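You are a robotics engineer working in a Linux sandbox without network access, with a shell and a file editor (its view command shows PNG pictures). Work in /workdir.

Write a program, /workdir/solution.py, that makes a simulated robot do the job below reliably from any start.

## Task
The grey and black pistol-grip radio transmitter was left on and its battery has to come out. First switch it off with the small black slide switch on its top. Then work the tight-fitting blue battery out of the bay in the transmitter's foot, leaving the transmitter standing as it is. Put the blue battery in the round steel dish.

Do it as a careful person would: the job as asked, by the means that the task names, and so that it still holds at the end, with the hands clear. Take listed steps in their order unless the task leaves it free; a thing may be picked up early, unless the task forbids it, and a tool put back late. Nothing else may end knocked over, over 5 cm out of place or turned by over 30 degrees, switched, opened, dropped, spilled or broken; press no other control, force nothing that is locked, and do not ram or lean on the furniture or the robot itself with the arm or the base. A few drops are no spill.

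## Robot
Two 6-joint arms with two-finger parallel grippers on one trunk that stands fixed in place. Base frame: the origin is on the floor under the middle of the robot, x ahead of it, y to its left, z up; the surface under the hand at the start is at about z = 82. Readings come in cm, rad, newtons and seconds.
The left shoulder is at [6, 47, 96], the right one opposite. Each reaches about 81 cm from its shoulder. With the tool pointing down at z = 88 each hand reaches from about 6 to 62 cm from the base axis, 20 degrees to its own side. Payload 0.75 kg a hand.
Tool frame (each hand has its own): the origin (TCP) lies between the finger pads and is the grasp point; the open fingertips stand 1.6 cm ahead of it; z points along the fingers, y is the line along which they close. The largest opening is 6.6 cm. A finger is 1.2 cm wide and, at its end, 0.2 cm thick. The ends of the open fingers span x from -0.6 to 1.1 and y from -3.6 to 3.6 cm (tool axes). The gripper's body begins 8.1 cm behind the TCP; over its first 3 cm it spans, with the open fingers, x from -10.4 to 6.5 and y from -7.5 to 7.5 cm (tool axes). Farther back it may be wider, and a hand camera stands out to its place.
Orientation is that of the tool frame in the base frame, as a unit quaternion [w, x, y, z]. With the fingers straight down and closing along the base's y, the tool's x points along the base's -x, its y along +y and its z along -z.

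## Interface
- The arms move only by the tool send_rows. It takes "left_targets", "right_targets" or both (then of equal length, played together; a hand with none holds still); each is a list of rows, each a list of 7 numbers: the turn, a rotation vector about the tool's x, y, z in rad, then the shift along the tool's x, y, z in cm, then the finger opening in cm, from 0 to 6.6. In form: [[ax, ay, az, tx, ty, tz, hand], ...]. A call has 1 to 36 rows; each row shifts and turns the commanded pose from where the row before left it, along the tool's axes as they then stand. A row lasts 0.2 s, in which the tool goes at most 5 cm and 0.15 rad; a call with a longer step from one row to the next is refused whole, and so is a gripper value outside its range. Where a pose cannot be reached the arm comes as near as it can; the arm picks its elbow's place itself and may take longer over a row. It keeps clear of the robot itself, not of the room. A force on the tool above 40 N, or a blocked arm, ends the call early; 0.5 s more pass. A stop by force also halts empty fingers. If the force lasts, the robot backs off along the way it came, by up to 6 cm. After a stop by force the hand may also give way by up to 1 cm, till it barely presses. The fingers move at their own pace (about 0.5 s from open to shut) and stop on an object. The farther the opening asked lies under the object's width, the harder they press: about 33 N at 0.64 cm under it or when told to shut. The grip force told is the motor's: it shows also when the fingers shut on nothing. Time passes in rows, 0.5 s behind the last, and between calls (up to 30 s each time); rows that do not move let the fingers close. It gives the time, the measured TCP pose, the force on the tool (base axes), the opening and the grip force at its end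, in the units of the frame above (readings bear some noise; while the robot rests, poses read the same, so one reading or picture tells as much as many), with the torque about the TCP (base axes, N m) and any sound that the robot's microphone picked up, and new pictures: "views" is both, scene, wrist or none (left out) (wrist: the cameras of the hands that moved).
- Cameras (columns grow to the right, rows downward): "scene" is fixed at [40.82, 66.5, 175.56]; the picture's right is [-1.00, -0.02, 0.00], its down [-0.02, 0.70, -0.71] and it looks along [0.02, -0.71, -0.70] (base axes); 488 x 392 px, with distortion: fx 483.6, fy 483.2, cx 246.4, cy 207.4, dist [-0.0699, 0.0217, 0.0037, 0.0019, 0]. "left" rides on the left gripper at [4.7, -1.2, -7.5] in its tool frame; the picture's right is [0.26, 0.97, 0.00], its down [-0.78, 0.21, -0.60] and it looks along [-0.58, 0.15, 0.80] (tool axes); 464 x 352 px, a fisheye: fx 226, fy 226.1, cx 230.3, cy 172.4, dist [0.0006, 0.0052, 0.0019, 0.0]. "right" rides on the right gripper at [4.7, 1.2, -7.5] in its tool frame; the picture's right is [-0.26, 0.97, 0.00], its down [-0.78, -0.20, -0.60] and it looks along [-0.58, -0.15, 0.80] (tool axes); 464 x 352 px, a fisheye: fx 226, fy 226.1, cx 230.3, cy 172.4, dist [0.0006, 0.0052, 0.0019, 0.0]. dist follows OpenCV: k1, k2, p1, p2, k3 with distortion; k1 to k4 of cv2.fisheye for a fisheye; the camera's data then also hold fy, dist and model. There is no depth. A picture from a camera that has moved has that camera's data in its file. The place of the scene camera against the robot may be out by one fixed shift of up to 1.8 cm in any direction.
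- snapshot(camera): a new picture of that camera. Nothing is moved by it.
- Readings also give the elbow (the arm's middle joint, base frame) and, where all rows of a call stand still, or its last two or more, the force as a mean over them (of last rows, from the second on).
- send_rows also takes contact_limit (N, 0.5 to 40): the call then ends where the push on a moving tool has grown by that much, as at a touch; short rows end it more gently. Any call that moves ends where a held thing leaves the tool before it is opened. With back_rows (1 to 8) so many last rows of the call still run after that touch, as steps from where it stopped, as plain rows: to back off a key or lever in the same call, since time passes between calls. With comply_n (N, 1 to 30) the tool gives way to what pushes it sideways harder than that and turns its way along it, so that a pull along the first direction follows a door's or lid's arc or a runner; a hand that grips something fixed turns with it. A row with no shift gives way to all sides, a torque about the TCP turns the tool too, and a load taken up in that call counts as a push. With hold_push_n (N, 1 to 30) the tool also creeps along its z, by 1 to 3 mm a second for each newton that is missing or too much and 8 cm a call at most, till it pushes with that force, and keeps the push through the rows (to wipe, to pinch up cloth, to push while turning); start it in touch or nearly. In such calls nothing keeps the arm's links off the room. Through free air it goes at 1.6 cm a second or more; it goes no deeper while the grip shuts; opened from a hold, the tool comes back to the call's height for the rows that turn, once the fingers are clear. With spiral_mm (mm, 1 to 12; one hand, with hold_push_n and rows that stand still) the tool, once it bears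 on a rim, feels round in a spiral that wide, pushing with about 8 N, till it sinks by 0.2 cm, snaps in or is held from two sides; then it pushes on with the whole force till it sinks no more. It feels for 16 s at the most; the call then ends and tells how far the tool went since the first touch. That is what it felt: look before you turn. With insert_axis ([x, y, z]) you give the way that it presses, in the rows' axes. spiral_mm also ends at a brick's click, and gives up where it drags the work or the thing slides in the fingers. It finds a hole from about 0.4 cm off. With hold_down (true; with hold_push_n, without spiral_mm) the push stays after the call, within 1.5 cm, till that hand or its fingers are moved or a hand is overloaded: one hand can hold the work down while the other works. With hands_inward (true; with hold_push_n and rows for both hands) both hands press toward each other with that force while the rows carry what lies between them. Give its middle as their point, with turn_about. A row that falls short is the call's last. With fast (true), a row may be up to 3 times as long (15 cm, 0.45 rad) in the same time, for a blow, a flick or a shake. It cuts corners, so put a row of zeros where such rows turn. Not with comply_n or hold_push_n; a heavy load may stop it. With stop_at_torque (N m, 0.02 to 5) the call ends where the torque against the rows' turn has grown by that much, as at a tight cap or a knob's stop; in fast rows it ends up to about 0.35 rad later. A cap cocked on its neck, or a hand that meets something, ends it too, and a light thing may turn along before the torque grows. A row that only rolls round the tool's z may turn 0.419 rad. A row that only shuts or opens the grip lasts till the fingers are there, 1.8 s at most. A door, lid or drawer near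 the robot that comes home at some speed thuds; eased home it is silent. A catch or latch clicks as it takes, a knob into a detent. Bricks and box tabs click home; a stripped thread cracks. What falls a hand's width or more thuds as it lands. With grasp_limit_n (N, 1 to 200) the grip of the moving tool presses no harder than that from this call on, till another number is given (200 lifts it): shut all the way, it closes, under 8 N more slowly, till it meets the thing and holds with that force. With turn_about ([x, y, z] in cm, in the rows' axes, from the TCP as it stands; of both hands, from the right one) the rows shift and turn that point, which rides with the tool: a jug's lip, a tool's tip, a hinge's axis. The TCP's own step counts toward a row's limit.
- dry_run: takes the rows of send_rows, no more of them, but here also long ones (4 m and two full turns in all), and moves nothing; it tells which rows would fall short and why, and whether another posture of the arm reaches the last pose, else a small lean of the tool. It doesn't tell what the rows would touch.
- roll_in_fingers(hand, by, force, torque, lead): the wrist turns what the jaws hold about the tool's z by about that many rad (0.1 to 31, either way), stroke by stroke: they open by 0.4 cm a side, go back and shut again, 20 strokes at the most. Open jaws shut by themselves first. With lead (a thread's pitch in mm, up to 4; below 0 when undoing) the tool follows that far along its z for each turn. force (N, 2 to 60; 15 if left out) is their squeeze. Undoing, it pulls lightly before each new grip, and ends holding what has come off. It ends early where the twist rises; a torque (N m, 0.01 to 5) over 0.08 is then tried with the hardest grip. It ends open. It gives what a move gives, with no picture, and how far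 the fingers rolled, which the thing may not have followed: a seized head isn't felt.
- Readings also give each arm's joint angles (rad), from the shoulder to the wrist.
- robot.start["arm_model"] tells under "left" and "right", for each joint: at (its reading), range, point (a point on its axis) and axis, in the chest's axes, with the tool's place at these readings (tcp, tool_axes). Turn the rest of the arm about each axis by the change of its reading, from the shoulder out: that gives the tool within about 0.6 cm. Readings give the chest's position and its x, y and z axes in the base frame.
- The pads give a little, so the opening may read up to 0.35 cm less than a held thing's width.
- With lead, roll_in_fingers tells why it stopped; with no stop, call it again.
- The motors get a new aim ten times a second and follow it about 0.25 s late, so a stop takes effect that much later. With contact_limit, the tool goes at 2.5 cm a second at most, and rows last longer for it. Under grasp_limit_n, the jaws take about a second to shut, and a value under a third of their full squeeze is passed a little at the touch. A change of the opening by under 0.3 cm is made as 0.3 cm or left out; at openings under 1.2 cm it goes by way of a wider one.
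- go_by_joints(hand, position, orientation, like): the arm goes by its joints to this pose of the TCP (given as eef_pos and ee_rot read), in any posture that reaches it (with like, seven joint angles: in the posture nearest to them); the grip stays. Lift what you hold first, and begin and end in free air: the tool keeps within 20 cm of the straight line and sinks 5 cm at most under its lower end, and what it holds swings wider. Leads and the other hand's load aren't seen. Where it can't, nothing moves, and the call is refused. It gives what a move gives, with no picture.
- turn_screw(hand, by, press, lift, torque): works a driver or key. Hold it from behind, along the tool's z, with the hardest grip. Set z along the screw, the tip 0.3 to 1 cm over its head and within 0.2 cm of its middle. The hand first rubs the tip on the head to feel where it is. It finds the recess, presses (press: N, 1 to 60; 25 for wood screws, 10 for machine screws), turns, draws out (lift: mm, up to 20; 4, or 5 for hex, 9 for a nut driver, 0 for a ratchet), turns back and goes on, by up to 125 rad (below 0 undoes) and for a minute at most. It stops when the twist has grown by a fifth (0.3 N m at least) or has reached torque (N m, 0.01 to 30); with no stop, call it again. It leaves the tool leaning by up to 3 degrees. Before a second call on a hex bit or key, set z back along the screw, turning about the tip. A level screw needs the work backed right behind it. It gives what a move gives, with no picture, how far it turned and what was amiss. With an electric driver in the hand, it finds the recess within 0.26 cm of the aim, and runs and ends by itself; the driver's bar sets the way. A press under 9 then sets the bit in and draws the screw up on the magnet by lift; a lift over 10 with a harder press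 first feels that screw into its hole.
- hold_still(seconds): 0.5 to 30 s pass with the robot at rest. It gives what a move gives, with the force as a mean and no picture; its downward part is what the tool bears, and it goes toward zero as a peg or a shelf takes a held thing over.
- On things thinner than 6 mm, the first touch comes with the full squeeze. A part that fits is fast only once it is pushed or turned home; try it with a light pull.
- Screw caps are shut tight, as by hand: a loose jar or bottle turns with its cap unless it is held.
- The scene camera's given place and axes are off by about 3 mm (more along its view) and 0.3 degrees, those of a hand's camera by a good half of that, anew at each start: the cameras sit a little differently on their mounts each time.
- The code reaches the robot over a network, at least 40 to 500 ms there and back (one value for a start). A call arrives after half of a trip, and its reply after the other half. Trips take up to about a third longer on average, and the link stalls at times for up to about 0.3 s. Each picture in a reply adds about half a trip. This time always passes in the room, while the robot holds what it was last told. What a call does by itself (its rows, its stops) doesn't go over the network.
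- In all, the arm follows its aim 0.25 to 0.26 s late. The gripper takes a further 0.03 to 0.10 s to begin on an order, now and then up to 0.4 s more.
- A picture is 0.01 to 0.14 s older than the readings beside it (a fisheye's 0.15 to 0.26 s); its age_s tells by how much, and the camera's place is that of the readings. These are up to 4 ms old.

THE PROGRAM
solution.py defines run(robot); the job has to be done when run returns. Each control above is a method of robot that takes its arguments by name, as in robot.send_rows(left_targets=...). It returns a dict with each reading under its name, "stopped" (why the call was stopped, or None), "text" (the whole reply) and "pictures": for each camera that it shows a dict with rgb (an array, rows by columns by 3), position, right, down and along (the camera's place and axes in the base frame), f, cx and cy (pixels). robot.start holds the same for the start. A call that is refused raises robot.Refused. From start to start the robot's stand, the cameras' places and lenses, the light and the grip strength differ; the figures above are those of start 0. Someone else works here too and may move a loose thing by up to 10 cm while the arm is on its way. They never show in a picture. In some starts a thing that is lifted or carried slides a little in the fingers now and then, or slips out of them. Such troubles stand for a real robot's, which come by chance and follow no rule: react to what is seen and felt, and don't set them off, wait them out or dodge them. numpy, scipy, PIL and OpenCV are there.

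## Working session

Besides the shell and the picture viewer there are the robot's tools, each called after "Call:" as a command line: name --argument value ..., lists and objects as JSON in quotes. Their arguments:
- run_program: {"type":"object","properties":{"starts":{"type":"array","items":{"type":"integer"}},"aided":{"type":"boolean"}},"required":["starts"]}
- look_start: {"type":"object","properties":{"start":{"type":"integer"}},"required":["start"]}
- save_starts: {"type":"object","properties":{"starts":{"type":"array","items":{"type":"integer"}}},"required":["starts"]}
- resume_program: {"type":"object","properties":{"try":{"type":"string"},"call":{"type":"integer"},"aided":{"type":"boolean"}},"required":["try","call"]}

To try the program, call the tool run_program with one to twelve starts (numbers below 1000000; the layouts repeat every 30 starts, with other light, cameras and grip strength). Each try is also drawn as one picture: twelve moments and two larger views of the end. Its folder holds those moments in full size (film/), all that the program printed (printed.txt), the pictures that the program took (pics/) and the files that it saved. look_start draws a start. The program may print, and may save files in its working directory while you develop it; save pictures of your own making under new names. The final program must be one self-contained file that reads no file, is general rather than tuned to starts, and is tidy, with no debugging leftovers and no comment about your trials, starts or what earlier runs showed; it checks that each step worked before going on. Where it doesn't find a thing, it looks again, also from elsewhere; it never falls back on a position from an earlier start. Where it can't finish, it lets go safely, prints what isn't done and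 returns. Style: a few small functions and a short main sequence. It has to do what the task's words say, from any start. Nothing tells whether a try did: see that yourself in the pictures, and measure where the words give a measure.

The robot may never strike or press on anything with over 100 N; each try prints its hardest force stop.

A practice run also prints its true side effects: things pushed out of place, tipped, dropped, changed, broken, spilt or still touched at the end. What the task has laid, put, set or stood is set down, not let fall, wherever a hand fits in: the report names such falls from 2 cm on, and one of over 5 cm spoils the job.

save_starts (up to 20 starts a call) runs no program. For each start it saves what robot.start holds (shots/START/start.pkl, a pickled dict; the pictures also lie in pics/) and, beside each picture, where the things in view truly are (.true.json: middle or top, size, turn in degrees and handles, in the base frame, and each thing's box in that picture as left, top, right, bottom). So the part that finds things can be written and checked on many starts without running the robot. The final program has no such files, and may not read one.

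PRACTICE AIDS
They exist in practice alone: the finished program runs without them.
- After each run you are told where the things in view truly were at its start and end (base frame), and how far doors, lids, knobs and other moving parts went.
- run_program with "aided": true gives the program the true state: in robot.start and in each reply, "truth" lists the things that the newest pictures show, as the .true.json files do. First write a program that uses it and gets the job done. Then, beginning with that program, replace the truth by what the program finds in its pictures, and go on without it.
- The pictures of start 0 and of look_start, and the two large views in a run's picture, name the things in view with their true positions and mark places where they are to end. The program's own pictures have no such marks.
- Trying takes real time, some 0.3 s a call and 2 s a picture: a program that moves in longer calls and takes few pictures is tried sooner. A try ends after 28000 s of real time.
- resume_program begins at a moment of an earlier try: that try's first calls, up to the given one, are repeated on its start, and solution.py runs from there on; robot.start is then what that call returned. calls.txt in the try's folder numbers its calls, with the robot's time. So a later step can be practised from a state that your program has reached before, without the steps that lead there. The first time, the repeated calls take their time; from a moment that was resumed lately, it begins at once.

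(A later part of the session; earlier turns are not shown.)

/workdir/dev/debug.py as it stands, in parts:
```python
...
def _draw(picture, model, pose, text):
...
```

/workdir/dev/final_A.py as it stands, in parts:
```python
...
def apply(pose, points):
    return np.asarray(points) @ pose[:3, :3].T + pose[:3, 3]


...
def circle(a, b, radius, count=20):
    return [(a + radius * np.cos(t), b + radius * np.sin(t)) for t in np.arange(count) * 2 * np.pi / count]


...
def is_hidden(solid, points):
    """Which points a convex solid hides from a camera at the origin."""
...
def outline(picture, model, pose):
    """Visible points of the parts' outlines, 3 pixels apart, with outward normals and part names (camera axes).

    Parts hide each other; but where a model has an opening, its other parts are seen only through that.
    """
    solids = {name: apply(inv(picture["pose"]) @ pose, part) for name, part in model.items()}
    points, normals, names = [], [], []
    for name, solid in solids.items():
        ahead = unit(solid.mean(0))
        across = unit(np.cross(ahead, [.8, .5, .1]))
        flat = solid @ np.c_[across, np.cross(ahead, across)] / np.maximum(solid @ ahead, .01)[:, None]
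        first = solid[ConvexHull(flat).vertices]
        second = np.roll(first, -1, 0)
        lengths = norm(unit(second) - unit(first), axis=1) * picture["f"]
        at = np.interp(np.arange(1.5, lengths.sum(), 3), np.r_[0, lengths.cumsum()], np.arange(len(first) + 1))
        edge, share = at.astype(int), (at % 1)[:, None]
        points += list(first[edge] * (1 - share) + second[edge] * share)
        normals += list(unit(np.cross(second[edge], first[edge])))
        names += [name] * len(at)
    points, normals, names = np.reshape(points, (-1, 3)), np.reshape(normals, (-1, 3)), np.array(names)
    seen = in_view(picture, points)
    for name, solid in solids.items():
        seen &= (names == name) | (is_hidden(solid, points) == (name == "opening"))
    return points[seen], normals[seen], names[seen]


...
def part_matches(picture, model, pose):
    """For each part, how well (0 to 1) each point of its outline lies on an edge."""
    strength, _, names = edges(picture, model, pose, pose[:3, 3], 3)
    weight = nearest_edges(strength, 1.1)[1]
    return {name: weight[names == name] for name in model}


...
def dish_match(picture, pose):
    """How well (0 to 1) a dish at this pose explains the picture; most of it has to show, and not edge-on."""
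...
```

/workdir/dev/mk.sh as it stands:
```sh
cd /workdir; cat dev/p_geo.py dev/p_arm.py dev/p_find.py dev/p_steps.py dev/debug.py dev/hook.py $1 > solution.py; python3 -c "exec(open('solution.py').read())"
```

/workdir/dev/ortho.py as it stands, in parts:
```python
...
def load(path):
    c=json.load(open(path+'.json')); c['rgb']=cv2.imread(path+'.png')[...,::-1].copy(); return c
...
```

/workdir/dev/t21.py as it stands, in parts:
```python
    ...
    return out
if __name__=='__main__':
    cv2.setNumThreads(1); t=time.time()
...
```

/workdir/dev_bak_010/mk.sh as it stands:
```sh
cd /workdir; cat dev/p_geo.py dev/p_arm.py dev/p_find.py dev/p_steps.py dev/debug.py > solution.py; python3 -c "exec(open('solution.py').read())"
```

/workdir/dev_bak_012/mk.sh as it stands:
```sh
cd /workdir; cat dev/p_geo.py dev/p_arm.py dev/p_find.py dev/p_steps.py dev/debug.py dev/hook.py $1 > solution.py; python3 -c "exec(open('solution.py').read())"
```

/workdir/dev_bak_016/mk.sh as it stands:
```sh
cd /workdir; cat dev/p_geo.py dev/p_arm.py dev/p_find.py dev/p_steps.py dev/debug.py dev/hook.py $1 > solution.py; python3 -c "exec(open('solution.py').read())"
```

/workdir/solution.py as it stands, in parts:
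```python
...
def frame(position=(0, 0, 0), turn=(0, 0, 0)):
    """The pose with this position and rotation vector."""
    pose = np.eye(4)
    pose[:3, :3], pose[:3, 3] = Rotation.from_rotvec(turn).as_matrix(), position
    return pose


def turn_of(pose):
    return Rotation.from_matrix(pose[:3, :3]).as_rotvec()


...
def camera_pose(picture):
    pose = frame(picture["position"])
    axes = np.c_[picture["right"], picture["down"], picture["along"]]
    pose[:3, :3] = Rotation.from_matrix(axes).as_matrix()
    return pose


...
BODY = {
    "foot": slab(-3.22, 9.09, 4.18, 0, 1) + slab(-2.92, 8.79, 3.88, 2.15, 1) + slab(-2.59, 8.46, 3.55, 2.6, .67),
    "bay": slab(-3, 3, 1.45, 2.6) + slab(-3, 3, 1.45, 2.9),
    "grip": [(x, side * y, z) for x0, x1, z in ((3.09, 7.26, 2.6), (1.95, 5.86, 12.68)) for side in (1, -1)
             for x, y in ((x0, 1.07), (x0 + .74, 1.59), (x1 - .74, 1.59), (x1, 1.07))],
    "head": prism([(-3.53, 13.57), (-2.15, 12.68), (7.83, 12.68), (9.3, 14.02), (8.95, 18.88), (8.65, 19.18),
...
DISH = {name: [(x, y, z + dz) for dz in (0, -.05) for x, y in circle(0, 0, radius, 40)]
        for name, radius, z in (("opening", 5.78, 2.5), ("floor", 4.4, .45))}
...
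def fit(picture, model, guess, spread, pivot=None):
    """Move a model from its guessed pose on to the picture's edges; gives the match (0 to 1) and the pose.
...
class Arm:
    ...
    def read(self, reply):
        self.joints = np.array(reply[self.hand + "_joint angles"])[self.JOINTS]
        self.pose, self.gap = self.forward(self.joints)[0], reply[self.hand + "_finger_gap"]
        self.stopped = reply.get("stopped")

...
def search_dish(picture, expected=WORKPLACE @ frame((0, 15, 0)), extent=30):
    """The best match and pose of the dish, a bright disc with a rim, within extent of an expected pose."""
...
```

View /workdir/dev/m0.png

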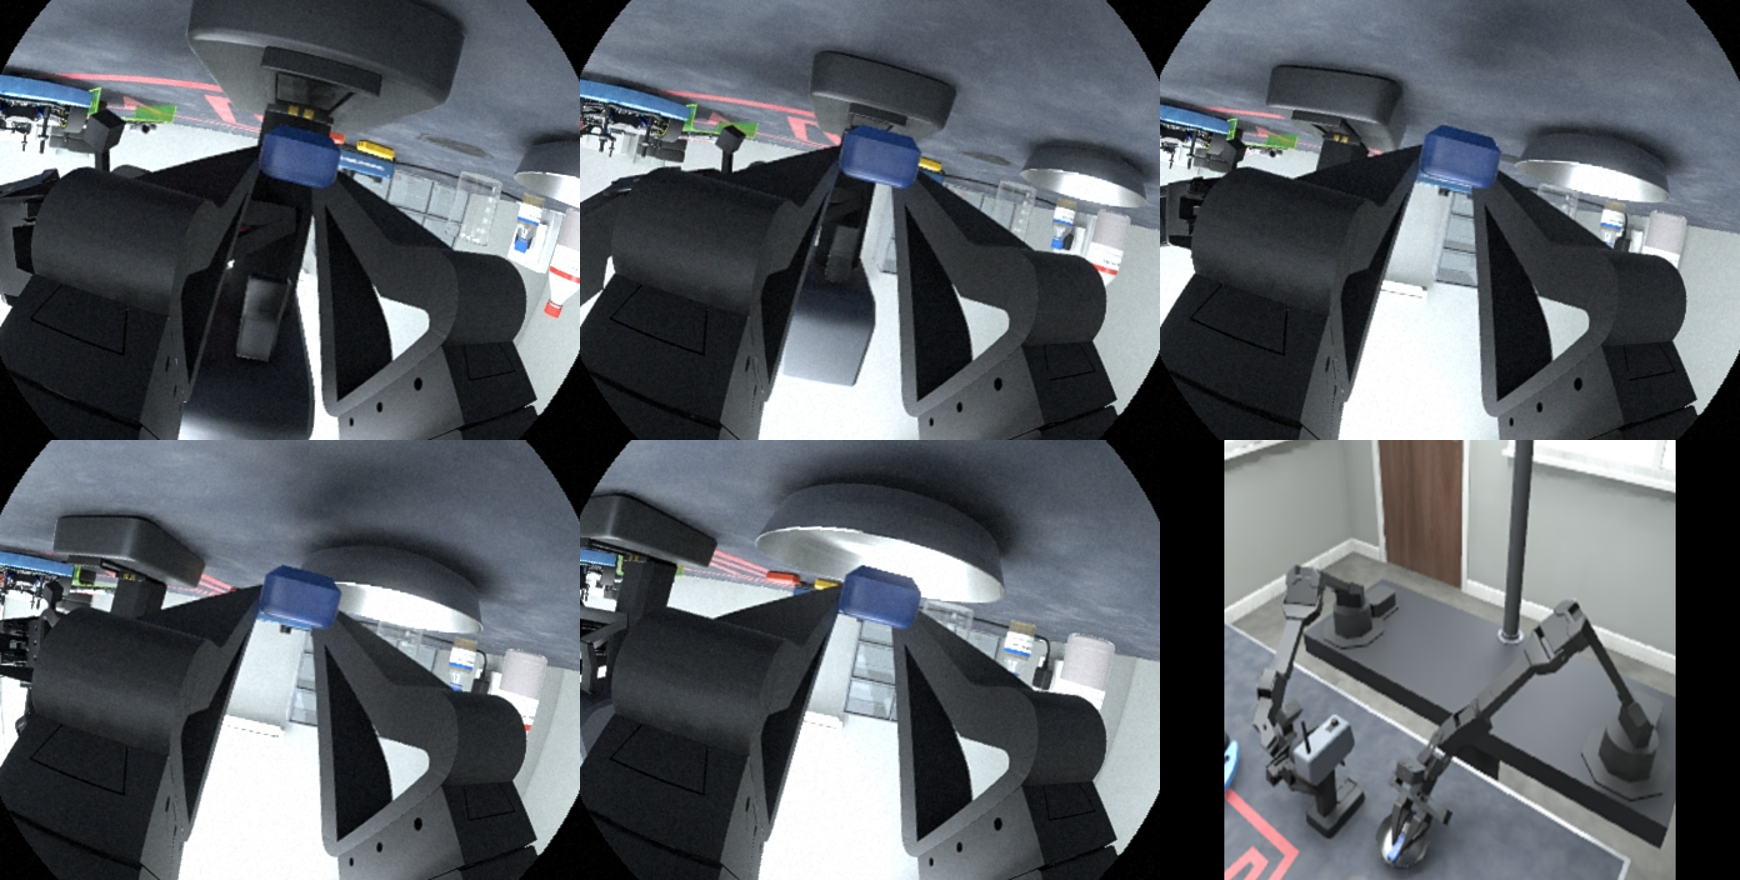

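```bash
cd /workdir && cat runs/024_start132/pics/143_left.json | head -c 900; echo; cat dev/harness.py | head -60; cat dev/pick.py; sed -n 1,40p dev/lag.py
```

```text
{"position": [38.99, 12.62, 86.86], "right": [-0.1143, 0.946, -0.3033], "down": [-0.119, 0.2901, 0.9496], "along": [0.9863, 0.1446, 0.0794], "f": 226.0, "cx": 230.3, "cy": 172.4, "fy": 226.1, "dist": [0.0006, 0.0052, 0.0019, 0.0], "model": "fisheye", "age_s": 0.191}
LOG=[]
class Dev:
    def __init__(s,robot):
        s.r=robot; s.last=robot.start
        st=robot.start if 'arm_model' in robot.start else pickle.load(open('/workdir/shots/1/start.pkl','rb'))
        s.K={h:Kin(st,h) for h in ('left','right')}
        s.cmd={h:(np.array(s.last[h+'_eef_pos'],float),q2R(s.last[h+'_ee_rot'])) for h in ('left','right')}
        s.gap={h:6.6 for h in ('left','right')}
    def pose(s,h): return np.array(s.last[h+'_eef_pos'],float),q2R(s.last[h+'_ee_rot'])
    def send(s,h,poses,tag='',gap=None,**kw):
        if gap is not None: s.gap[h]=gap
        for i in range(0,len(poses),36):
            rows=[]; p,R=s.cmd[h]
            for p1,R1 in poses[i:i+36]:
                rows.append([*map(float,Rot.from_matrix(R.T@R1).as_rotvec()),*map(float,R.T@(p1-p)),s.gap[h]]); p,R=p1,R1
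            s.last=s.r.send_rows(**{h+'_targets':rows},**kw); s.cmd[h]=(p,R)
            pm,Rm=s.pose(h)
            print(tag,h,'t',s.last['time_s'],'cmd',p,'err',pm-p,np.degrees(Rot.from_matrix(Rm@R.T).as_rotvec()),'F',s.last[h+'_ft_force'],'gap',s.last[h+'_finger_gap'],s.last[h+'_grasp_force'],'q',s.last[h+'_joint angles'],'stop',s.last['stopped'])
            LOG.append((tag,h,s.last,p,R))
            if s.last['stopped']: print(s.last['text']); break
        return s.last
    def joint(s,h,p,R,tag='',**kw):
        K=s.K[h]; q0,_=K.ik(*s.cmd[h],s.last[h+'_joint angles'])
        sol=[q for q in K.all_ik(np.array(p,float),R) if q[5]>0]
        q1=min(sol,key=lambda q:np.abs(q-q0).sum())
        n=1
        while True:
            P=[K.fk(q0+(q1-q0)*k/n) for k in range(n+1)]
            if all(np.linalg.norm(a[0]-b[0])<3.5 and Rot.from_matrix(a[1].T@b[1]).magnitude()<0.13 for a,b in zip(P,P[1:])): break
            n+=1
        return s.send(h,P[1:],tag,**kw)
    def line(s,h,p,R=None,tag='',step=2.5,**kw):
        p0,R0=s.cmd[h]; R=R0 if R is None else R; p=np.array(p,float)
        rv=Rot.from_matrix(R0.T@R).as_rotvec(); n=int(max(np.linalg.norm(p-p0)/step,np.linalg.norm(rv)/0.13))+1
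        return s.send(h,[(p0+(p-p0)*k/n,R0@Rot.from_rotvec(rv*k/n).as_matrix()) for k in range(1,n+1)],tag,**kw)
    def snap(s,cam,tag):
        r=s.r.snapshot(camera=cam); LOG.append((tag,cam,r,None,None)); return r
    def save(s): pickle.dump(LOG,open('log.pkl','wb'))
import sys,pickle,cv2,numpy as np
# usage: pick.py run cols scale idx...
d='/workdir/runs/'+sys.argv[1]; src=open(d+'/solution.py').read(); cols=int(sys.argv[2]); sc=float(sys.argv[3]); idx=[int(x) for x in sys.argv[4:]]
exec(src); LOG,C=pickle.load(open(d+'/log.pkl','rb'))
if not idx: print([(i,l[0],round(l[4],2)) for i,l in enumerate(LOG)]); sys.exit()
ims=[cv2.resize(_draw(LOG[i][1],LOG[i][2],LOG[i][3],'%d %s %.2f'%(i,LOG[i][0],LOG[i][4])),None,fx=sc,fy=sc,interpolation=cv2.INTER_CUBIC) for i in idx]
ims+=[ims[0]*0]*(-len(ims)%cols)
cv2.imwrite('/workdir/dev/c.png',np.vstack([np.hstack(ims[i:i+cols]) for i in range(0,len(ims),cols)]))
import sys,pickle
d='/workdir/runs/'+sys.argv[1]; a,b=int(sys.argv[2]),int(sys.argv[3]); h='left'
exec(open(d+'/solution.py').read()); LOG,C=pickle.load(open(d+'/log.pkl','rb'))
np.set_printoptions(precision=1)
def P(p,q): return frame(p,Rotation.from_quat(np.roll(q,-1)).as_rotvec())
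cmd=None
for i,(n,kw,rp,k) in enumerate(C):
    if n=='go_by_joints' and kw['hand']==h: cmd=P(kw['position'],kw['orientation'])
    elif n=='send_rows' and h+'_targets' in kw:
        for r in kw[h+'_targets']: cmd=cmd@frame(r[3:6],r[:3])
    else: continue
    m=P(rp[h+'_eef_pos'],rp[h+'_ee_rot'])
    if rp['stopped']: cmd=m
    if a<=i+1<=b: print(i+1,'im',k,n[:4],'q',np.degrees(np.delete(rp[h+'_joint angles'],2)),m[:3,3],'lag',(cmd-m)[:3,3],'F',np.array(rp[h+'_ft_force']),rp[h+'_finger_gap'],'STOP' if rp['stopped'] else '')
```

```bash
cd /workdir && sh dev/mk.sh && md5sum solution.py dev/final_A.py
```

```text
b7f59012bf858ed09facd447249cb499  solution.py
ba1360169a411519c31acd317ef74e63  dev/final_A.py
```

Call:
run_program --starts '[132]' --aided false

```text
start 132: the program ran to its end; ended at 166 s after 142 calls; force stops 0; side effects: none; picture: runs/025_start132/film.png
truly, at the start (base frame, cm): transmitter switch middle [52.7, -5.0, 101.8], slid to 1.2 (shut 0.0, open 1.2); radio transmitter middle [54.9, -5.0, 95.1], turned 0.0 degrees; transmitter battery middle [52.1, -5.0, 85.3], turned 0.0 degrees; steel parts dish middle [52.0, 13.0, 83.2], turned -90.0 degrees; lid middle [67.0, 42.0, 98.3], turned -90.0 degrees; front foam wheel middle [61.6, -42.7, 85.0], turned -57.0 degrees; front left steering knuckle middle [62.4, -42.2, 85.0], turned to -0.0 degrees (shut -18.0, open 18.0)
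truly, at the end (base frame, cm): transmitter switch middle [51.5, -5.2, 101.8], slid to 0.0 (shut 0.0, open 1.2); radio transmitter middle [54.9, -5.1, 95.1], turned 1.0 degrees; transmitter battery middle [52.3, 12.6, 83.1], turned -8.0 degrees; steel parts dish middle [52.0, 13.0, 83.2], turned -90.0 degrees; lid middle [67.0, 42.0, 98.3], turned -90.0 degrees; front foam wheel middle [61.6, -42.7, 85.0], turned -57.0 degrees; front left steering knuckle middle [62.4, -42.2, 85.0], turned to -0.0 degrees (shut -18.0, open 18.0)
truly, parts that move: transmitter switch slides from 0 (shut) to 12 (open) mm: 12 at the start, -0 to 12 on the way, 0 at the end; front left steering knuckle turns from -18 (shut) to 18 (open) degrees: -0 at the start, -0 to -0 on the way, -0 at the end; transmitter steering wheel turns from -35 (shut) to 35 (open) degrees: -0 at the start, -0 to -0 on the way, -0 at the end; front left suspension arm turns from 0 (shut) to 4 (open) degrees: -0 at the start, -0 to -0 on the way, -0 at the end; front belt pulley turns from 0 (shut) to 360 (open) degrees: 1.4 at the start, 1.4 to 1.4 on the way, 1.4 at the end; front right suspension arm turns from 0 (shut) to 4 (open) degrees: -0 at the start, -0 to -0 on the way, -0 at the end; tank lid turns from 0 (shut) to 85 (open) degrees: -0 at the start, -0 to -0 on the way, -0 at the end; transmitter brake trigger turns from 0 (shut) to 22 (open) degrees: -0 at the start, -0 to -0 on the way, -0 at the end
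calls 142 time [165.9]
```

```bash
cd /workdir && tail -n 12 runs/025_start132/detail.txt | cut -c1-260; cat > dev/t38.py <<'E'
import pickle,json,sys
from PIL import Image
d='/workdir/runs/025_start132'
exec(open(d+'/solution.py').read()); LOG,C=pickle.load(open(d+'/log.pkl','rb'))
for i,l in enumerate(LOG):
    if l[0][0]=='d' or i>len(LOG)-10: print(i,l[0],round(l[4],2),None if l[3] is None else (l[3][:3,3],np.degrees(turn_of(l[3]))), 'cam',l[1]['pose'][:3,3], None if l[3] is None else (inv(l[3])@l[1]['pose'])[:3,3])
E
python3 dev/t38.py
```

```text
  take gap 2.04
20:f0.69/0.3   lift [-0.05  0.   -0.1 ] [4. 2. 2.] 2.01
21:f0.71/0.2   lift [ 0.02 -0.04  0.46] [4. 1. 2.] 2.01
22:f0.65/0.1   lift [0.26 0.04 1.04] [4. 2. 3.] 2.01
23:f0.64/0.0   lift [ 0.24 -0.    1.31] [4. 2. 3.] 2.01
24:f0.77/0.6 25:d0.81/3.0   droop 0.0
26:d0.89/3.6   droop 0.0
27:d0.53/0.7   droop 0.0
28:d0.72/0.3   droop 0.0
29:d0.78/0.4   T down 
  gap 2.04
31:d0.76/0.1
23 fine 0.64 (array([52.07, -5.08, 81.67]), array([-6.25,  0.75,  5.16])) cam [42.82 -5.76 87.06] [-9.37 -0.42  5.21]
24 fine 0.77 (array([52.14, -4.55, 81.26]), array([-5.73,  1.83,  4.97])) cam [35.39 -6.98 88.11] [-17.12  -1.61   6.11]
25 dish 0.81 (array([49.3 , 11.73, 80.87]), array([-6.58,  2.18,  3.23])) cam [34.9   0.66 87.78] [-15.25 -10.92   5.08]
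26 dish 0.89 (array([52.16, 14.13, 80.68]), array([-5.3 ,  1.42,  5.92])) cam [35.35  8.28 87.65] [-17.52  -4.67   6.06]
27 dish 0.53 (array([52.76, 13.97, 81.5 ]), array([-4.77, -1.18,  6.43])) cam [38.5  12.81 87.03] [-14.2   -0.03   5.77]
28 dish 0.72 (array([52.33, 13.65, 81.6 ]), array([-5.69,  1.01,  6.07])) cam [39.04 13.75 87.59] [-13.34   0.93   5.81]
29 dish 0.78 (array([52.04, 13.27, 81.74]), array([-6.17,  1.54,  7.17])) cam [42.07 13.85 89.48] [-10.07   1.01   7.55]
30 down 0 None cam [ 96.09  54.72 164.83] None
31 dish 0.76 (array([51.9 , 13.21, 81.64]), array([-6.23,  1.99,  7.06])) cam [38.51 14.2  93.18] [-13.63   1.42  11.2 ]
```

```bash
cd /workdir && cat > dev/t39.py <<'E'
import pickle,json,sys
from PIL import Image
d='/workdir/runs/025_start132'
exec(open(d+'/solution.py').read()); LOG,C=pickle.load(open(d+'/log.pkl','rb'))
ref=LOG[27][1]; corr=inv(camera_pose(ref))@ref['pose']
print(corr[:3,3],np.degrees(turn_of(corr)))
def load(n):
    j=json.load(open('/workdir/runs/024_start132/pics/%d_left.json'%n))
    p=dict(j,rgb=np.array(Image.open('/workdir/runs/024_start132/pics/%d_left.png'%n).convert('RGB')),covers=ref['covers'])
    p['pose']=camera_pose(p)@corr; return p
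p=load(130); m,seen=fit(p,BODY,LOG[24][3],[.025]*3+[.6]*3,p['pose'][:3,3]); print(m,seen[:3,3])
place=frame((52.1,-5,82)); dish=seen@inv(place)@frame((52,13,82)); print('guess',dish[:3,3])
ims=[]
for n in (135,140,143):
    p=load(n); m,dish=search_dish(p,dish,13); print(n,round(m,2),dish[:3,3],np.degrees(turn_of(dish)),p['pose'][:3,3],(inv(dish)@p['pose'])[:3,3])
    ims.append(cv2.resize(_draw(p,DISH,dish,'%d %.2f'%(n,m))[:200,150:],None,fx=2,fy=2,interpolation=cv2.INTER_CUBIC))
for i in (25,26,27):
    ims.append(cv2.resize(_draw(*LOG[i][1:4],'')[:200,150:],None,fx=2,fy=2,interpolation=cv2.INTER_CUBIC))
cv2.imwrite('/workdir/dev/c.png',np.vstack([np.hstack(ims[:3]),np.hstack(ims[3:])]))
E
python3 dev/t39.py
```

```text
[ 0.12  0.   -0.01] [ 0.08  0.02 -0.13]
0.7837000475490774 [52.37 -4.66 81.33]
guess [50.85 13.19 79.56]
135 0.83 [50.74 13.42 80.22] [-5.64  1.66  4.56] [35.18  0.64 87.69] [-16.75 -12.14   5.77]
140 0.81 [52.99 15.08 80.34] [-4.86  1.12  2.37] [36.14  7.77 86.8 ] [-17.26  -7.1    5.52]
143 0.62 [58.07 15.84 78.48] [-4.38  7.28  1.51] [38.97 12.73 86.82] [-20.07  -3.12   5.61]
```

View /workdir/dev/c.png

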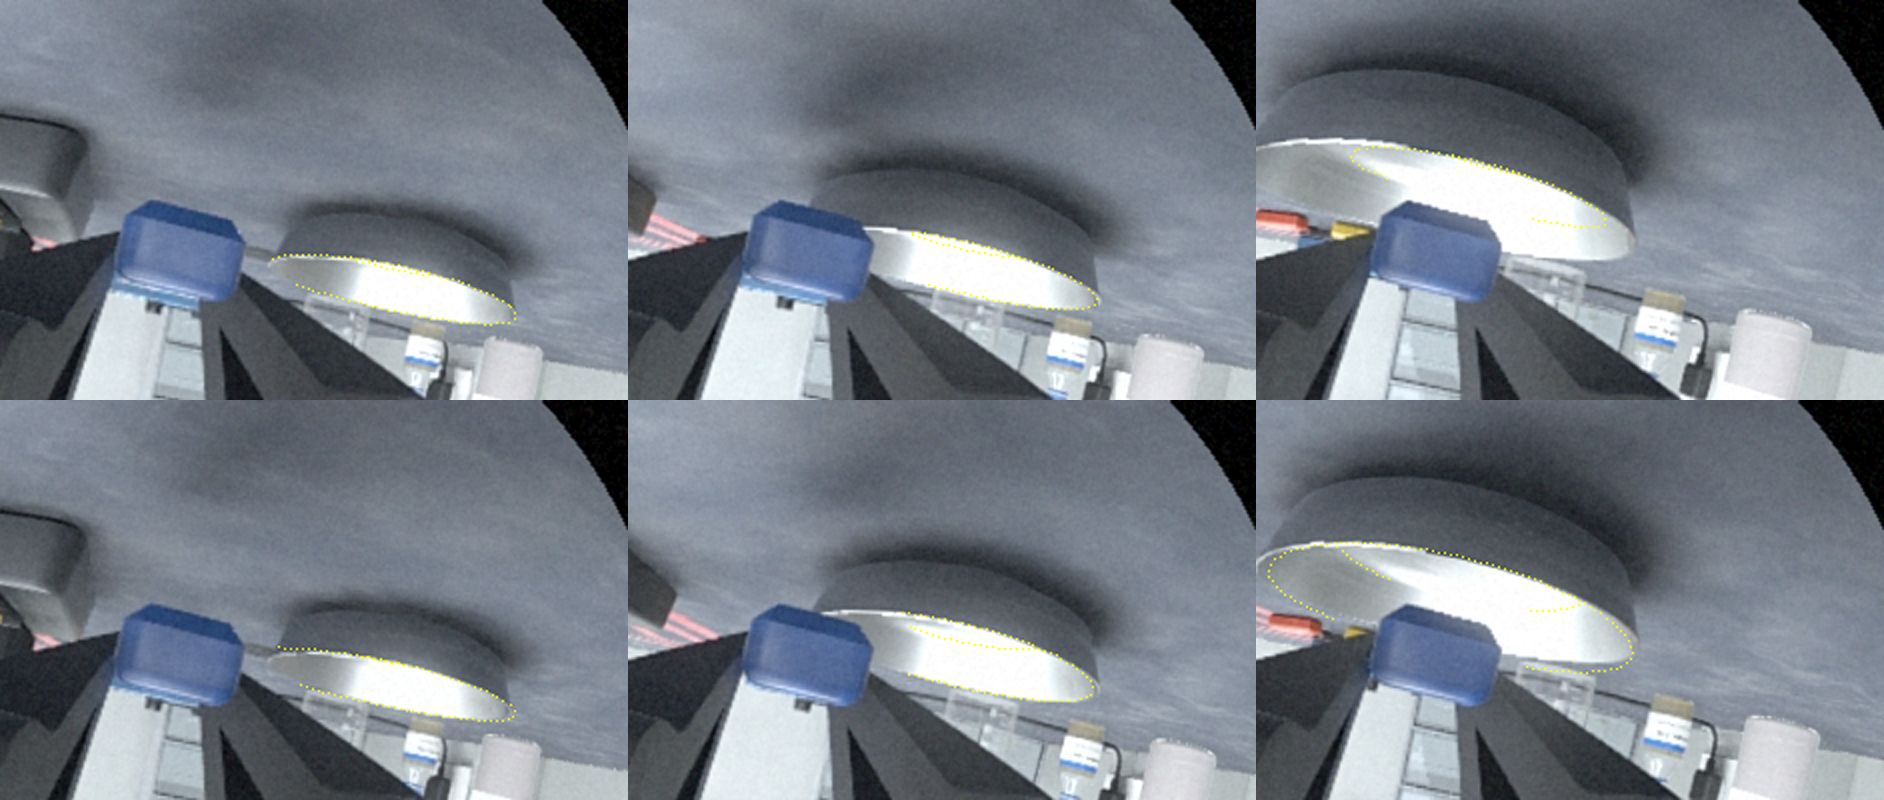

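```bash
cd /workdir && cat > dev/t40.py <<'E'
exec(open('/workdir/dev/t39.py').read().split("p=load(130)")[0])
p=load(143); g=frame((52.7,14,81.5),np.radians([-5.5,1,5]))
rng=np.random.default_rng(1); res=[]
for k in range(30):
    q=g@frame(rng.normal(0,[1.2,1.2,.5]))
    m,pose=fit(p,DISH,q,[.03]*3+[.9,.9,.5],p['pose'][:3,3])
    pm=part_matches(p,DISH,pose)
    res.append((dish_match(p,pose),m,pose,{k:(round(v.mean(),2),len(v)) for k,v in pm.items() if len(v)}))
res.sort(key=lambda r:-r[0])
for r in res[::3]: print(round(r[0],2),round(r[1],2),r[2][:3,3],np.degrees(turn_of(r[2])),(inv(r[2])@p['pose'])[:3,3],r[3])
ims=[cv2.resize(_draw(p,DISH,r[2],'')[:200,100:400],None,fx=2,fy=2,interpolation=cv2.INTER_CUBIC) for r in res[0:30:10]]
cv2.imwrite('/workdir/dev/c.png',np.hstack(ims))
E
python3 dev/t40.py; ls runs | grep -E "^0(1[2-9]|2)" | while read r; do [ -f runs/$r/log.pkl ] && echo -n "$r "; done; nproc
```

```text
[ 0.12  0.   -0.01] [ 0.08  0.02 -0.13]
0.54 0.67 [51.63 13.29 81.83] [-7.93  0.8   3.86] [-12.76  -0.38   4.75] {'opening': (np.float64(0.72), 111), 'floor': (np.float64(0.36), 24)}
0.4 0.68 [51.25 13.08 81.96] [-8.16  1.13  4.09] [-12.39  -0.14   4.59] {'opening': (np.float64(0.74), 115), 'floor': (np.float64(0.31), 24)}
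0.38 0.66 [51.12 12.98 81.99] [-7.88  1.21  4.57] [-12.26   0.08   4.57] {'opening': (np.float64(0.71), 116), 'floor': (np.float64(0.36), 25)}
0.37 0.66 [51.09 13.   81.99] [-8.02  1.39  4.43] [-12.25   0.02   4.52] {'opening': (np.float64(0.71), 116), 'floor': (np.float64(0.34), 25)}
0.36 0.66 [51.03 12.96 82.01] [-7.95  1.41  4.44] [-12.18   0.07   4.51] {'opening': (np.float64(0.71), 118), 'floor': (np.float64(0.31), 24)}
0 0.68 [50.96 12.91 82.02] [-7.89  1.48  4.51] [-12.12   0.13   4.49] {'opening': (np.float64(0.73), 119), 'floor': (np.float64(0.35), 25)}
0 0.67 [50.83 12.89 82.05] [-7.98  1.89  5.84] [-11.99   0.43   4.4 ] {'opening': (np.float64(0.72), 122), 'floor': (np.float64(0.36), 25)}
0 0.67 [50.88 12.89 82.04] [-7.84  1.71  5.69] [-12.04   0.41   4.45] {'opening': (np.float64(0.73), 120), 'floor': (np.float64(0.36), 25)}
0 0.78 [53.93 15.58 82.75] [-5.82  0.21  5.05] [-15.18  -1.91   3.78] {'opening': (np.float64(0.76), 27)}
0 0.66 [51.04 12.98 82.  ] [-8.04  1.44  4.26] [-12.2   0.    4.5] {'opening': (np.float64(0.71), 118), 'floor': (np.float64(0.31), 25)}
012_start18 012_start20 012_start21 012_start22 012_start23 012_start24 012_start25 013_start20 013_start21 013_start23 013_start24 013_start26 013_start27 013_start28 013_start30 013_start31 013_start33 014_start21 014_start29 014_start30 014_start32 014_start33 014_start34 014_start36 014_start39 015_start15 015_start29 015_start32 015_start37 015_start38 016_start100 016_start101 016_start102 016_start103 016_start104 016_start105 016_start106 016_start107 016_start108 016_start109 016_start110 016_start111 017_start100 017_start102 017_start105 017_start108 018_start102 018_start105 018_start108 018_start3 018_start6 018_start9 020_start108 021_start0 021_start1 021_start2 021_start4 022_start0 022_start1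 022_start2 022_start3 022_start4 022_start5 023_start112 023_start113 023_start114 023_start115 023_start116 023_start117 023_start118 023_start119 023_start120 023_start121 023_start122 023_start123 025_start132 2
```

View /workdir/dev/c.png

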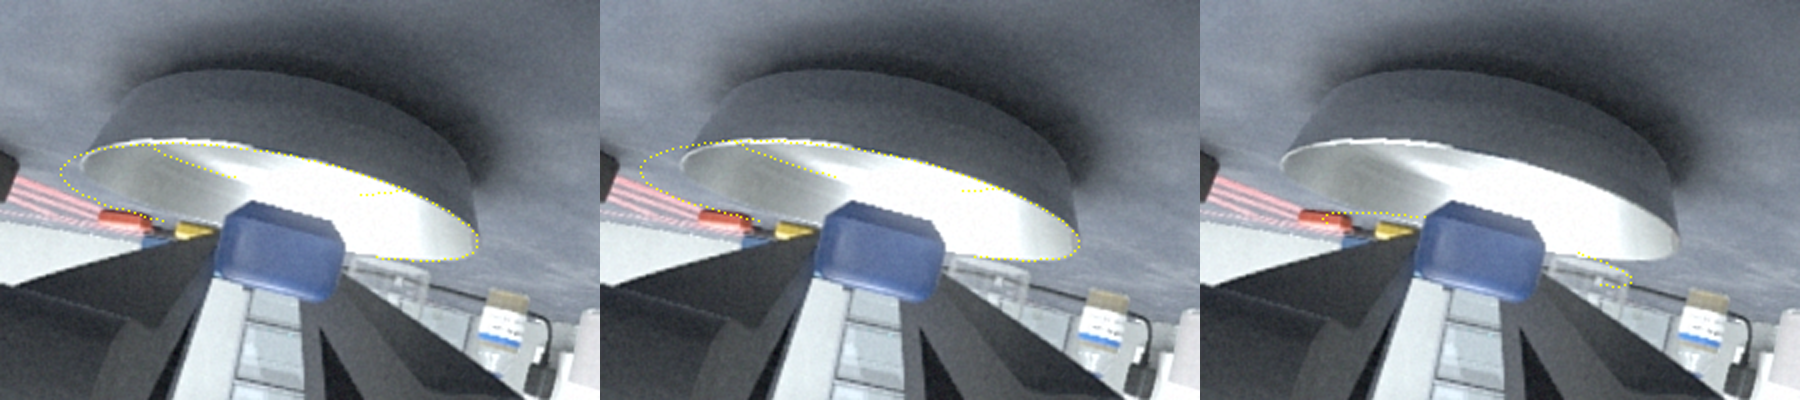

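```bash
cd /workdir && cp -r dev dev_bak_024 2>/dev/null; grep -n "note(" dev/p_*.py | cut -c1-170; cat > dev/t41.py <<'E'
import pickle,glob,re,numpy as np
# collect hand views of the dish: (run, index, picture, found pose, match, previous dish pose)
out=[]
for d in sorted(glob.glob('/workdir/runs/0*')):
    n=int(d.split('/')[-1][:3])
    if n<15: continue
    try: LOG,C=pickle.load(open(d+'/log.pkl','rb'))
    except Exception as e: continue
    prev=None; last_t=None; scene=None; place=None
    for i,(tag,p,model,pose,m) in enumerate(LOG):
        if tag in('fine','rough') and pose is not None: last_t=pose
        if tag=='dish' and p['covers']:
            out.append(dict(run=d.split('/')[-1],i=i,p=p,pose=pose,m=m,prev=prev,t=last_t))
            if m>.5: prev=pose
print(len(out),set(l[0] for l in LOG))
pickle.dump(out,open('/workdir/dev/dishviews.pkl','wb'))
E
python3 dev/t41.py
```

```text
dev/p_steps.py:18:        note("find " + name, picture, None, pose, match)
dev/p_steps.py:43:    note("rough" if rough else "fine", picture, model, pose, match, arm, guess)
dev/p_steps.py:56:    note("loose", picture, LYING[0], pose, match, arm, guess)
dev/p_steps.py:66:        note("dish", arm.picture, DISH, pose, match, arm, guess)
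dev/p_steps.py:234:        note("find dish", picture, DISH, dish, match)
dev/p_steps.py:239:            note("battery", picture, LYING[0], battery, match)
273 {'find dish', 'fine', 'down', 'dish', 'rough', 'find transmitter'}
```

```bash
cd /workdir && cat > dev/t42.py <<'E'
import pickle,sys
src=open('/workdir/dev/final_A.py').read()
src=src.replace('''        seen &= (names == name) | (is_hidden(solid, points) == (name == "opening"))''','''        hidden = is_hidden(solid, points)
        seen &= np.where(names == "floor", hidden | (name != "opening"), ~hidden | (names == name))''')
exec(src); exec(open('/workdir/dev/debug.py').read())
V=pickle.load(open('/workdir/dev/dishviews.pkl','rb'))
good=[v for v in V if v['m']>.85 and (inv(v['pose'])@v['p']['pose'])[2,3]<8.5 and norm((inv(v['pose'])@v['p']['pose'])[:2,3])<15]
print(len(good))
def wall(r,z0=0): return [(x,y,z) for radius,z in ((r,z0),(5.78,2.45)) for x,y in circle(0,0,radius,40)]
if __name__=='__main__':
  for r in np.arange(4.2,5.5,.1):
    sc=[]
    for v in good[::2]:
        M=dict(DISH,wall=wall(r)); p=v['p']
        pts,nrm,names=outline(p,M,v['pose']); loc=apply(inv(v['pose'])@p['pose'],pts[names=='wall'])
        w=part_matches(p,M,v['pose'])['wall']
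        if len(w)==len(loc) and (loc[:,2]<.05).sum()>5: sc.append(w[loc[:,2]<.05].mean())
    print(round(r,1),np.round(np.mean(sc),3),np.round(np.percentile(sc,[10,50,90]),2))
  ims=[cv2.resize(_draw(v['p'],dict(DISH,wall=wall(4.8)),v['pose'],'')[:200,100:400],None,fx=2,fy=2,interpolation=cv2.INTER_CUBIC) for v in good[::max(1,len(good)//6)][:6]]
  cv2.imwrite('/workdir/dev/c.png',np.vstack([np.hstack(ims[:3]),np.hstack(ims[3:])]))
E
python3 dev/t42.py
```

```text
12
4.2 0.204 [0.05 0.11 0.43]
4.3 0.26 [0.08 0.28 0.43]
4.4 0.352 [0.27 0.33 0.45]
4.5 0.365 [0.22 0.32 0.54]
4.6 0.383 [0.24 0.4  0.51]
4.7 0.294 [0.14 0.29 0.47]
4.8 0.424 [0.25 0.39 0.64]
4.9 0.377 [0.26 0.34 0.53]
5.0 0.189 [0.11 0.19 0.26]
5.1 0.147 [0.1  0.12 0.22]
5.2 0.09 [0.06 0.08 0.14]
5.3 0.078 [0.04 0.08 0.11]
5.4 0.105 [0.07 0.1  0.14]
```

View /workdir/dev/c.png

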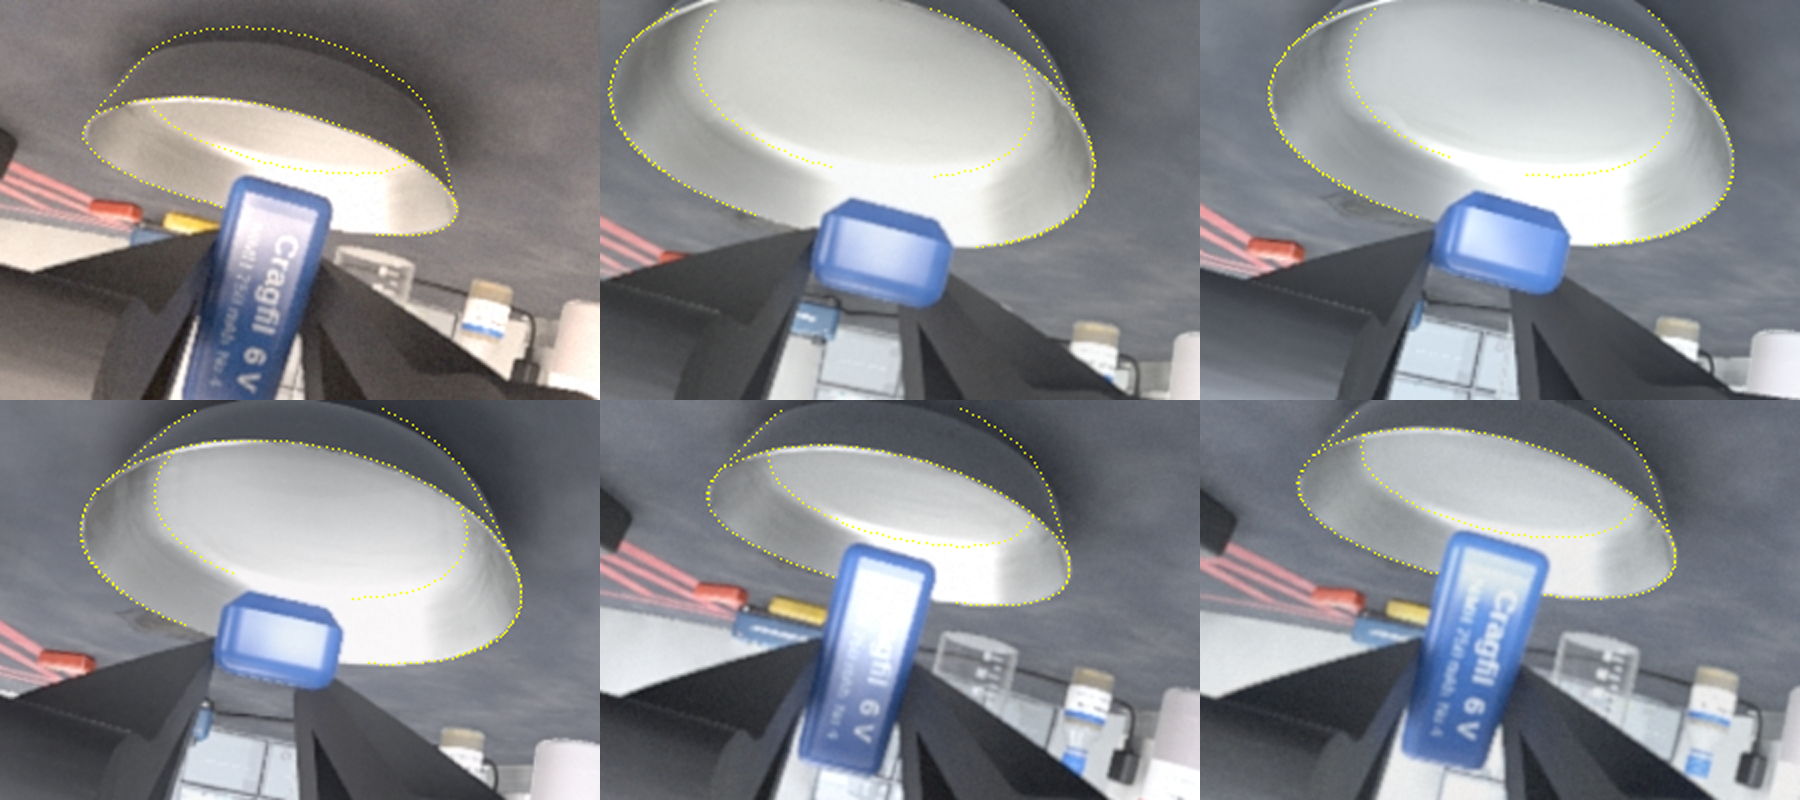

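```bash
cd /workdir && cat > dev/t43.py <<'E'
__name__='x'
exec(open('/workdir/dev/t42.py').read())
low=[v for v in V if v['m']>.7 and (inv(v['pose'])@v['p']['pose'])[2,3]<7 and norm((inv(v['pose'])@v['p']['pose'])[:2,3])<17][::4]
print(len(low))
for r,z0 in [(4.5,0),(4.6,0),(4.7,0),(4.8,0),(4.9,0),(4.8,.2),(4.9,.2),(5.0,.2),(5.0,.4),(5.1,.4)]:
    M=dict(DISH,wall=wall(r,z0)); sc=[]
    for v in low:
        p=v['p']; m,pose=fit(p,M,v['pose'],[.02]*3+[.4,.4,.25],p['pose'][:3,3])
        pts,nrm,names=outline(p,M,pose); loc=apply(inv(pose)@p['pose'],pts[names=='wall']); pm=part_matches(p,M,pose)
        b=pm['wall'][loc[:,2]<z0+.05]; s=pm['wall'][(loc[:,2]>z0+.05)&(loc[:,2]<2.4)]
        sc.append((m,pm['opening'].mean(),b.mean() if len(b) else np.nan,s.mean() if len(s) else np.nan))
    print(r,z0,np.nanmean(sc,0).round(3).tolist())
E
time python3 dev/t43.py
```

```text
12
23
4.5 0 [0.503, 0.74, 0.374, 0.21]
4.6 0 [0.481, 0.717, 0.312, 0.213]
4.7 0 [0.476, 0.72, 0.278, 0.262]
4.8 0 [0.494, 0.759, 0.257, 0.352]
4.9 0 [0.518, 0.787, 0.281, 0.466]
4.8 0.2 [0.525, 0.737, 0.431, 0.284]
4.9 0.2 [0.499, 0.705, 0.369, 0.282]
5.0 0.2 [0.472, 0.677, 0.308, 0.285]
5.0 0.4 [0.579, 0.752, 0.617, 0.34]
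5.1 0.4 [0.56, 0.721, 0.564, 0.365]
real	0m42.647s
user	1m20.223s
sys	0m2.474s
```

```bash
cd /workdir && cat > dev/t43.py <<'E'
__name__='x'
exec(open('/workdir/dev/t42.py').read())
low=[v for v in V if v['m']>.7 and (inv(v['pose'])@v['p']['pose'])[2,3]<7 and norm((inv(v['pose'])@v['p']['pose'])[:2,3])<17][::4]
for rings in [[(5.05,.35)],[(5.1,.5)],[(5.1,.3)],[(5.2,.5)],[(5.15,.4)],[(4.95,.3)],[(4.5,0),(5.05,.4)],[(4.5,0),(5.15,.5)],[(4.6,0),(5.15,.4)],[(5.2,.4)]]:
    M=dict(DISH,wall=[(x,y,z) for radius,z in rings+[(5.78,2.45)] for x,y in circle(0,0,radius,40)]); sc=[]; z0=rings[-1][1]
    for v in low:
        p=v['p']; m,pose=fit(p,M,v['pose'],[.02]*3+[.4,.4,.25],p['pose'][:3,3])
        pts,nrm,names=outline(p,M,pose); loc=apply(inv(pose)@p['pose'],pts[names=='wall']); pm=part_matches(p,M,pose)
        b=pm['wall'][loc[:,2]<z0+.05]; s=pm['wall'][(loc[:,2]>z0+.05)&(loc[:,2]<2.4)]
        sc.append((m,pm['opening'].mean(),b.mean() if len(b) else np.nan,s.mean() if len(s) else np.nan,pm['floor'].mean() if len(pm['floor']) else np.nan))
    print(rings,np.nanmean(sc,0).round(3).tolist())
E
time python3 dev/t43.py
```

```text
12
[(5.05, 0.35)] [0.54, 0.719, 0.497, 0.332, 0.128]
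[(5.1, 0.5)] [0.607, 0.768, 0.702, 0.397, 0.095]
[(5.1, 0.3)] [0.491, 0.668, 0.387, 0.308, 0.153]
[(5.2, 0.5)] [0.595, 0.731, 0.68, 0.401, 0.121]
[(5.15, 0.4)] [0.542, 0.697, 0.517, 0.358, 0.14]
[(4.95, 0.3)] [0.539, 0.727, 0.496, 0.309, 0.122]
[(4.5, 0), (5.05, 0.4)] [0.538, 0.738, 0.465, 0.355, 0.114]
[(4.5, 0), (5.15, 0.5)] [0.55, 0.74, 0.492, 0.397, 0.118]
[(4.6, 0), (5.15, 0.4)] [0.517, 0.703, 0.413, 0.369, 0.148]
[(5.2, 0.4)] [0.523, 0.662, 0.501, 0.327, 0.151]
real	0m45.958s
user	1m25.652s
sys	0m2.354s
```

```bash
cd /workdir && sed -i 's/^for rings in .*/for rings in [[(5.15,.55)],[(5.2,.6)],[(5.25,.6)],[(5.2,.7)],[(5.3,.7)],[(5.3,.8)],[(5.1,.6)],[(5.1,.5),(5.35,.9)],[(5.1,.5),(5.4,1.1)],[(5.05,.45),(5.3,.7)]]:/' dev/t43.py && time python3 dev/t43.py
```

```text
12
[(5.15, 0.55)] [0.622, 0.774, 0.749, 0.43, 0.085]
[(5.2, 0.6)] [0.636, 0.776, 0.797, 0.459, 0.077]
[(5.25, 0.6)] [0.633, 0.763, 0.794, 0.455, 0.097]
[(5.2, 0.7)] [0.643, 0.795, 0.802, 0.439, 0.074]
[(5.3, 0.7)] [0.644, 0.78, 0.822, 0.446, 0.078]
[(5.3, 0.8)] [0.608, 0.785, 0.68, 0.331, 0.085]
[(5.1, 0.6)] [0.643, 0.794, 0.81, 0.465, 0.075]
[(5.1, 0.5), (5.35, 0.9)] [0.616, 0.769, 0.704, 0.423, 0.091]
[(5.1, 0.5), (5.4, 1.1)] [0.612, 0.77, 0.682, 0.433, 0.096]
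[(5.05, 0.45), (5.3, 0.7)] [0.617, 0.763, 0.719, 0.44, 0.095]
real	0m43.931s
user	1m19.311s
sys	0m2.271s
```

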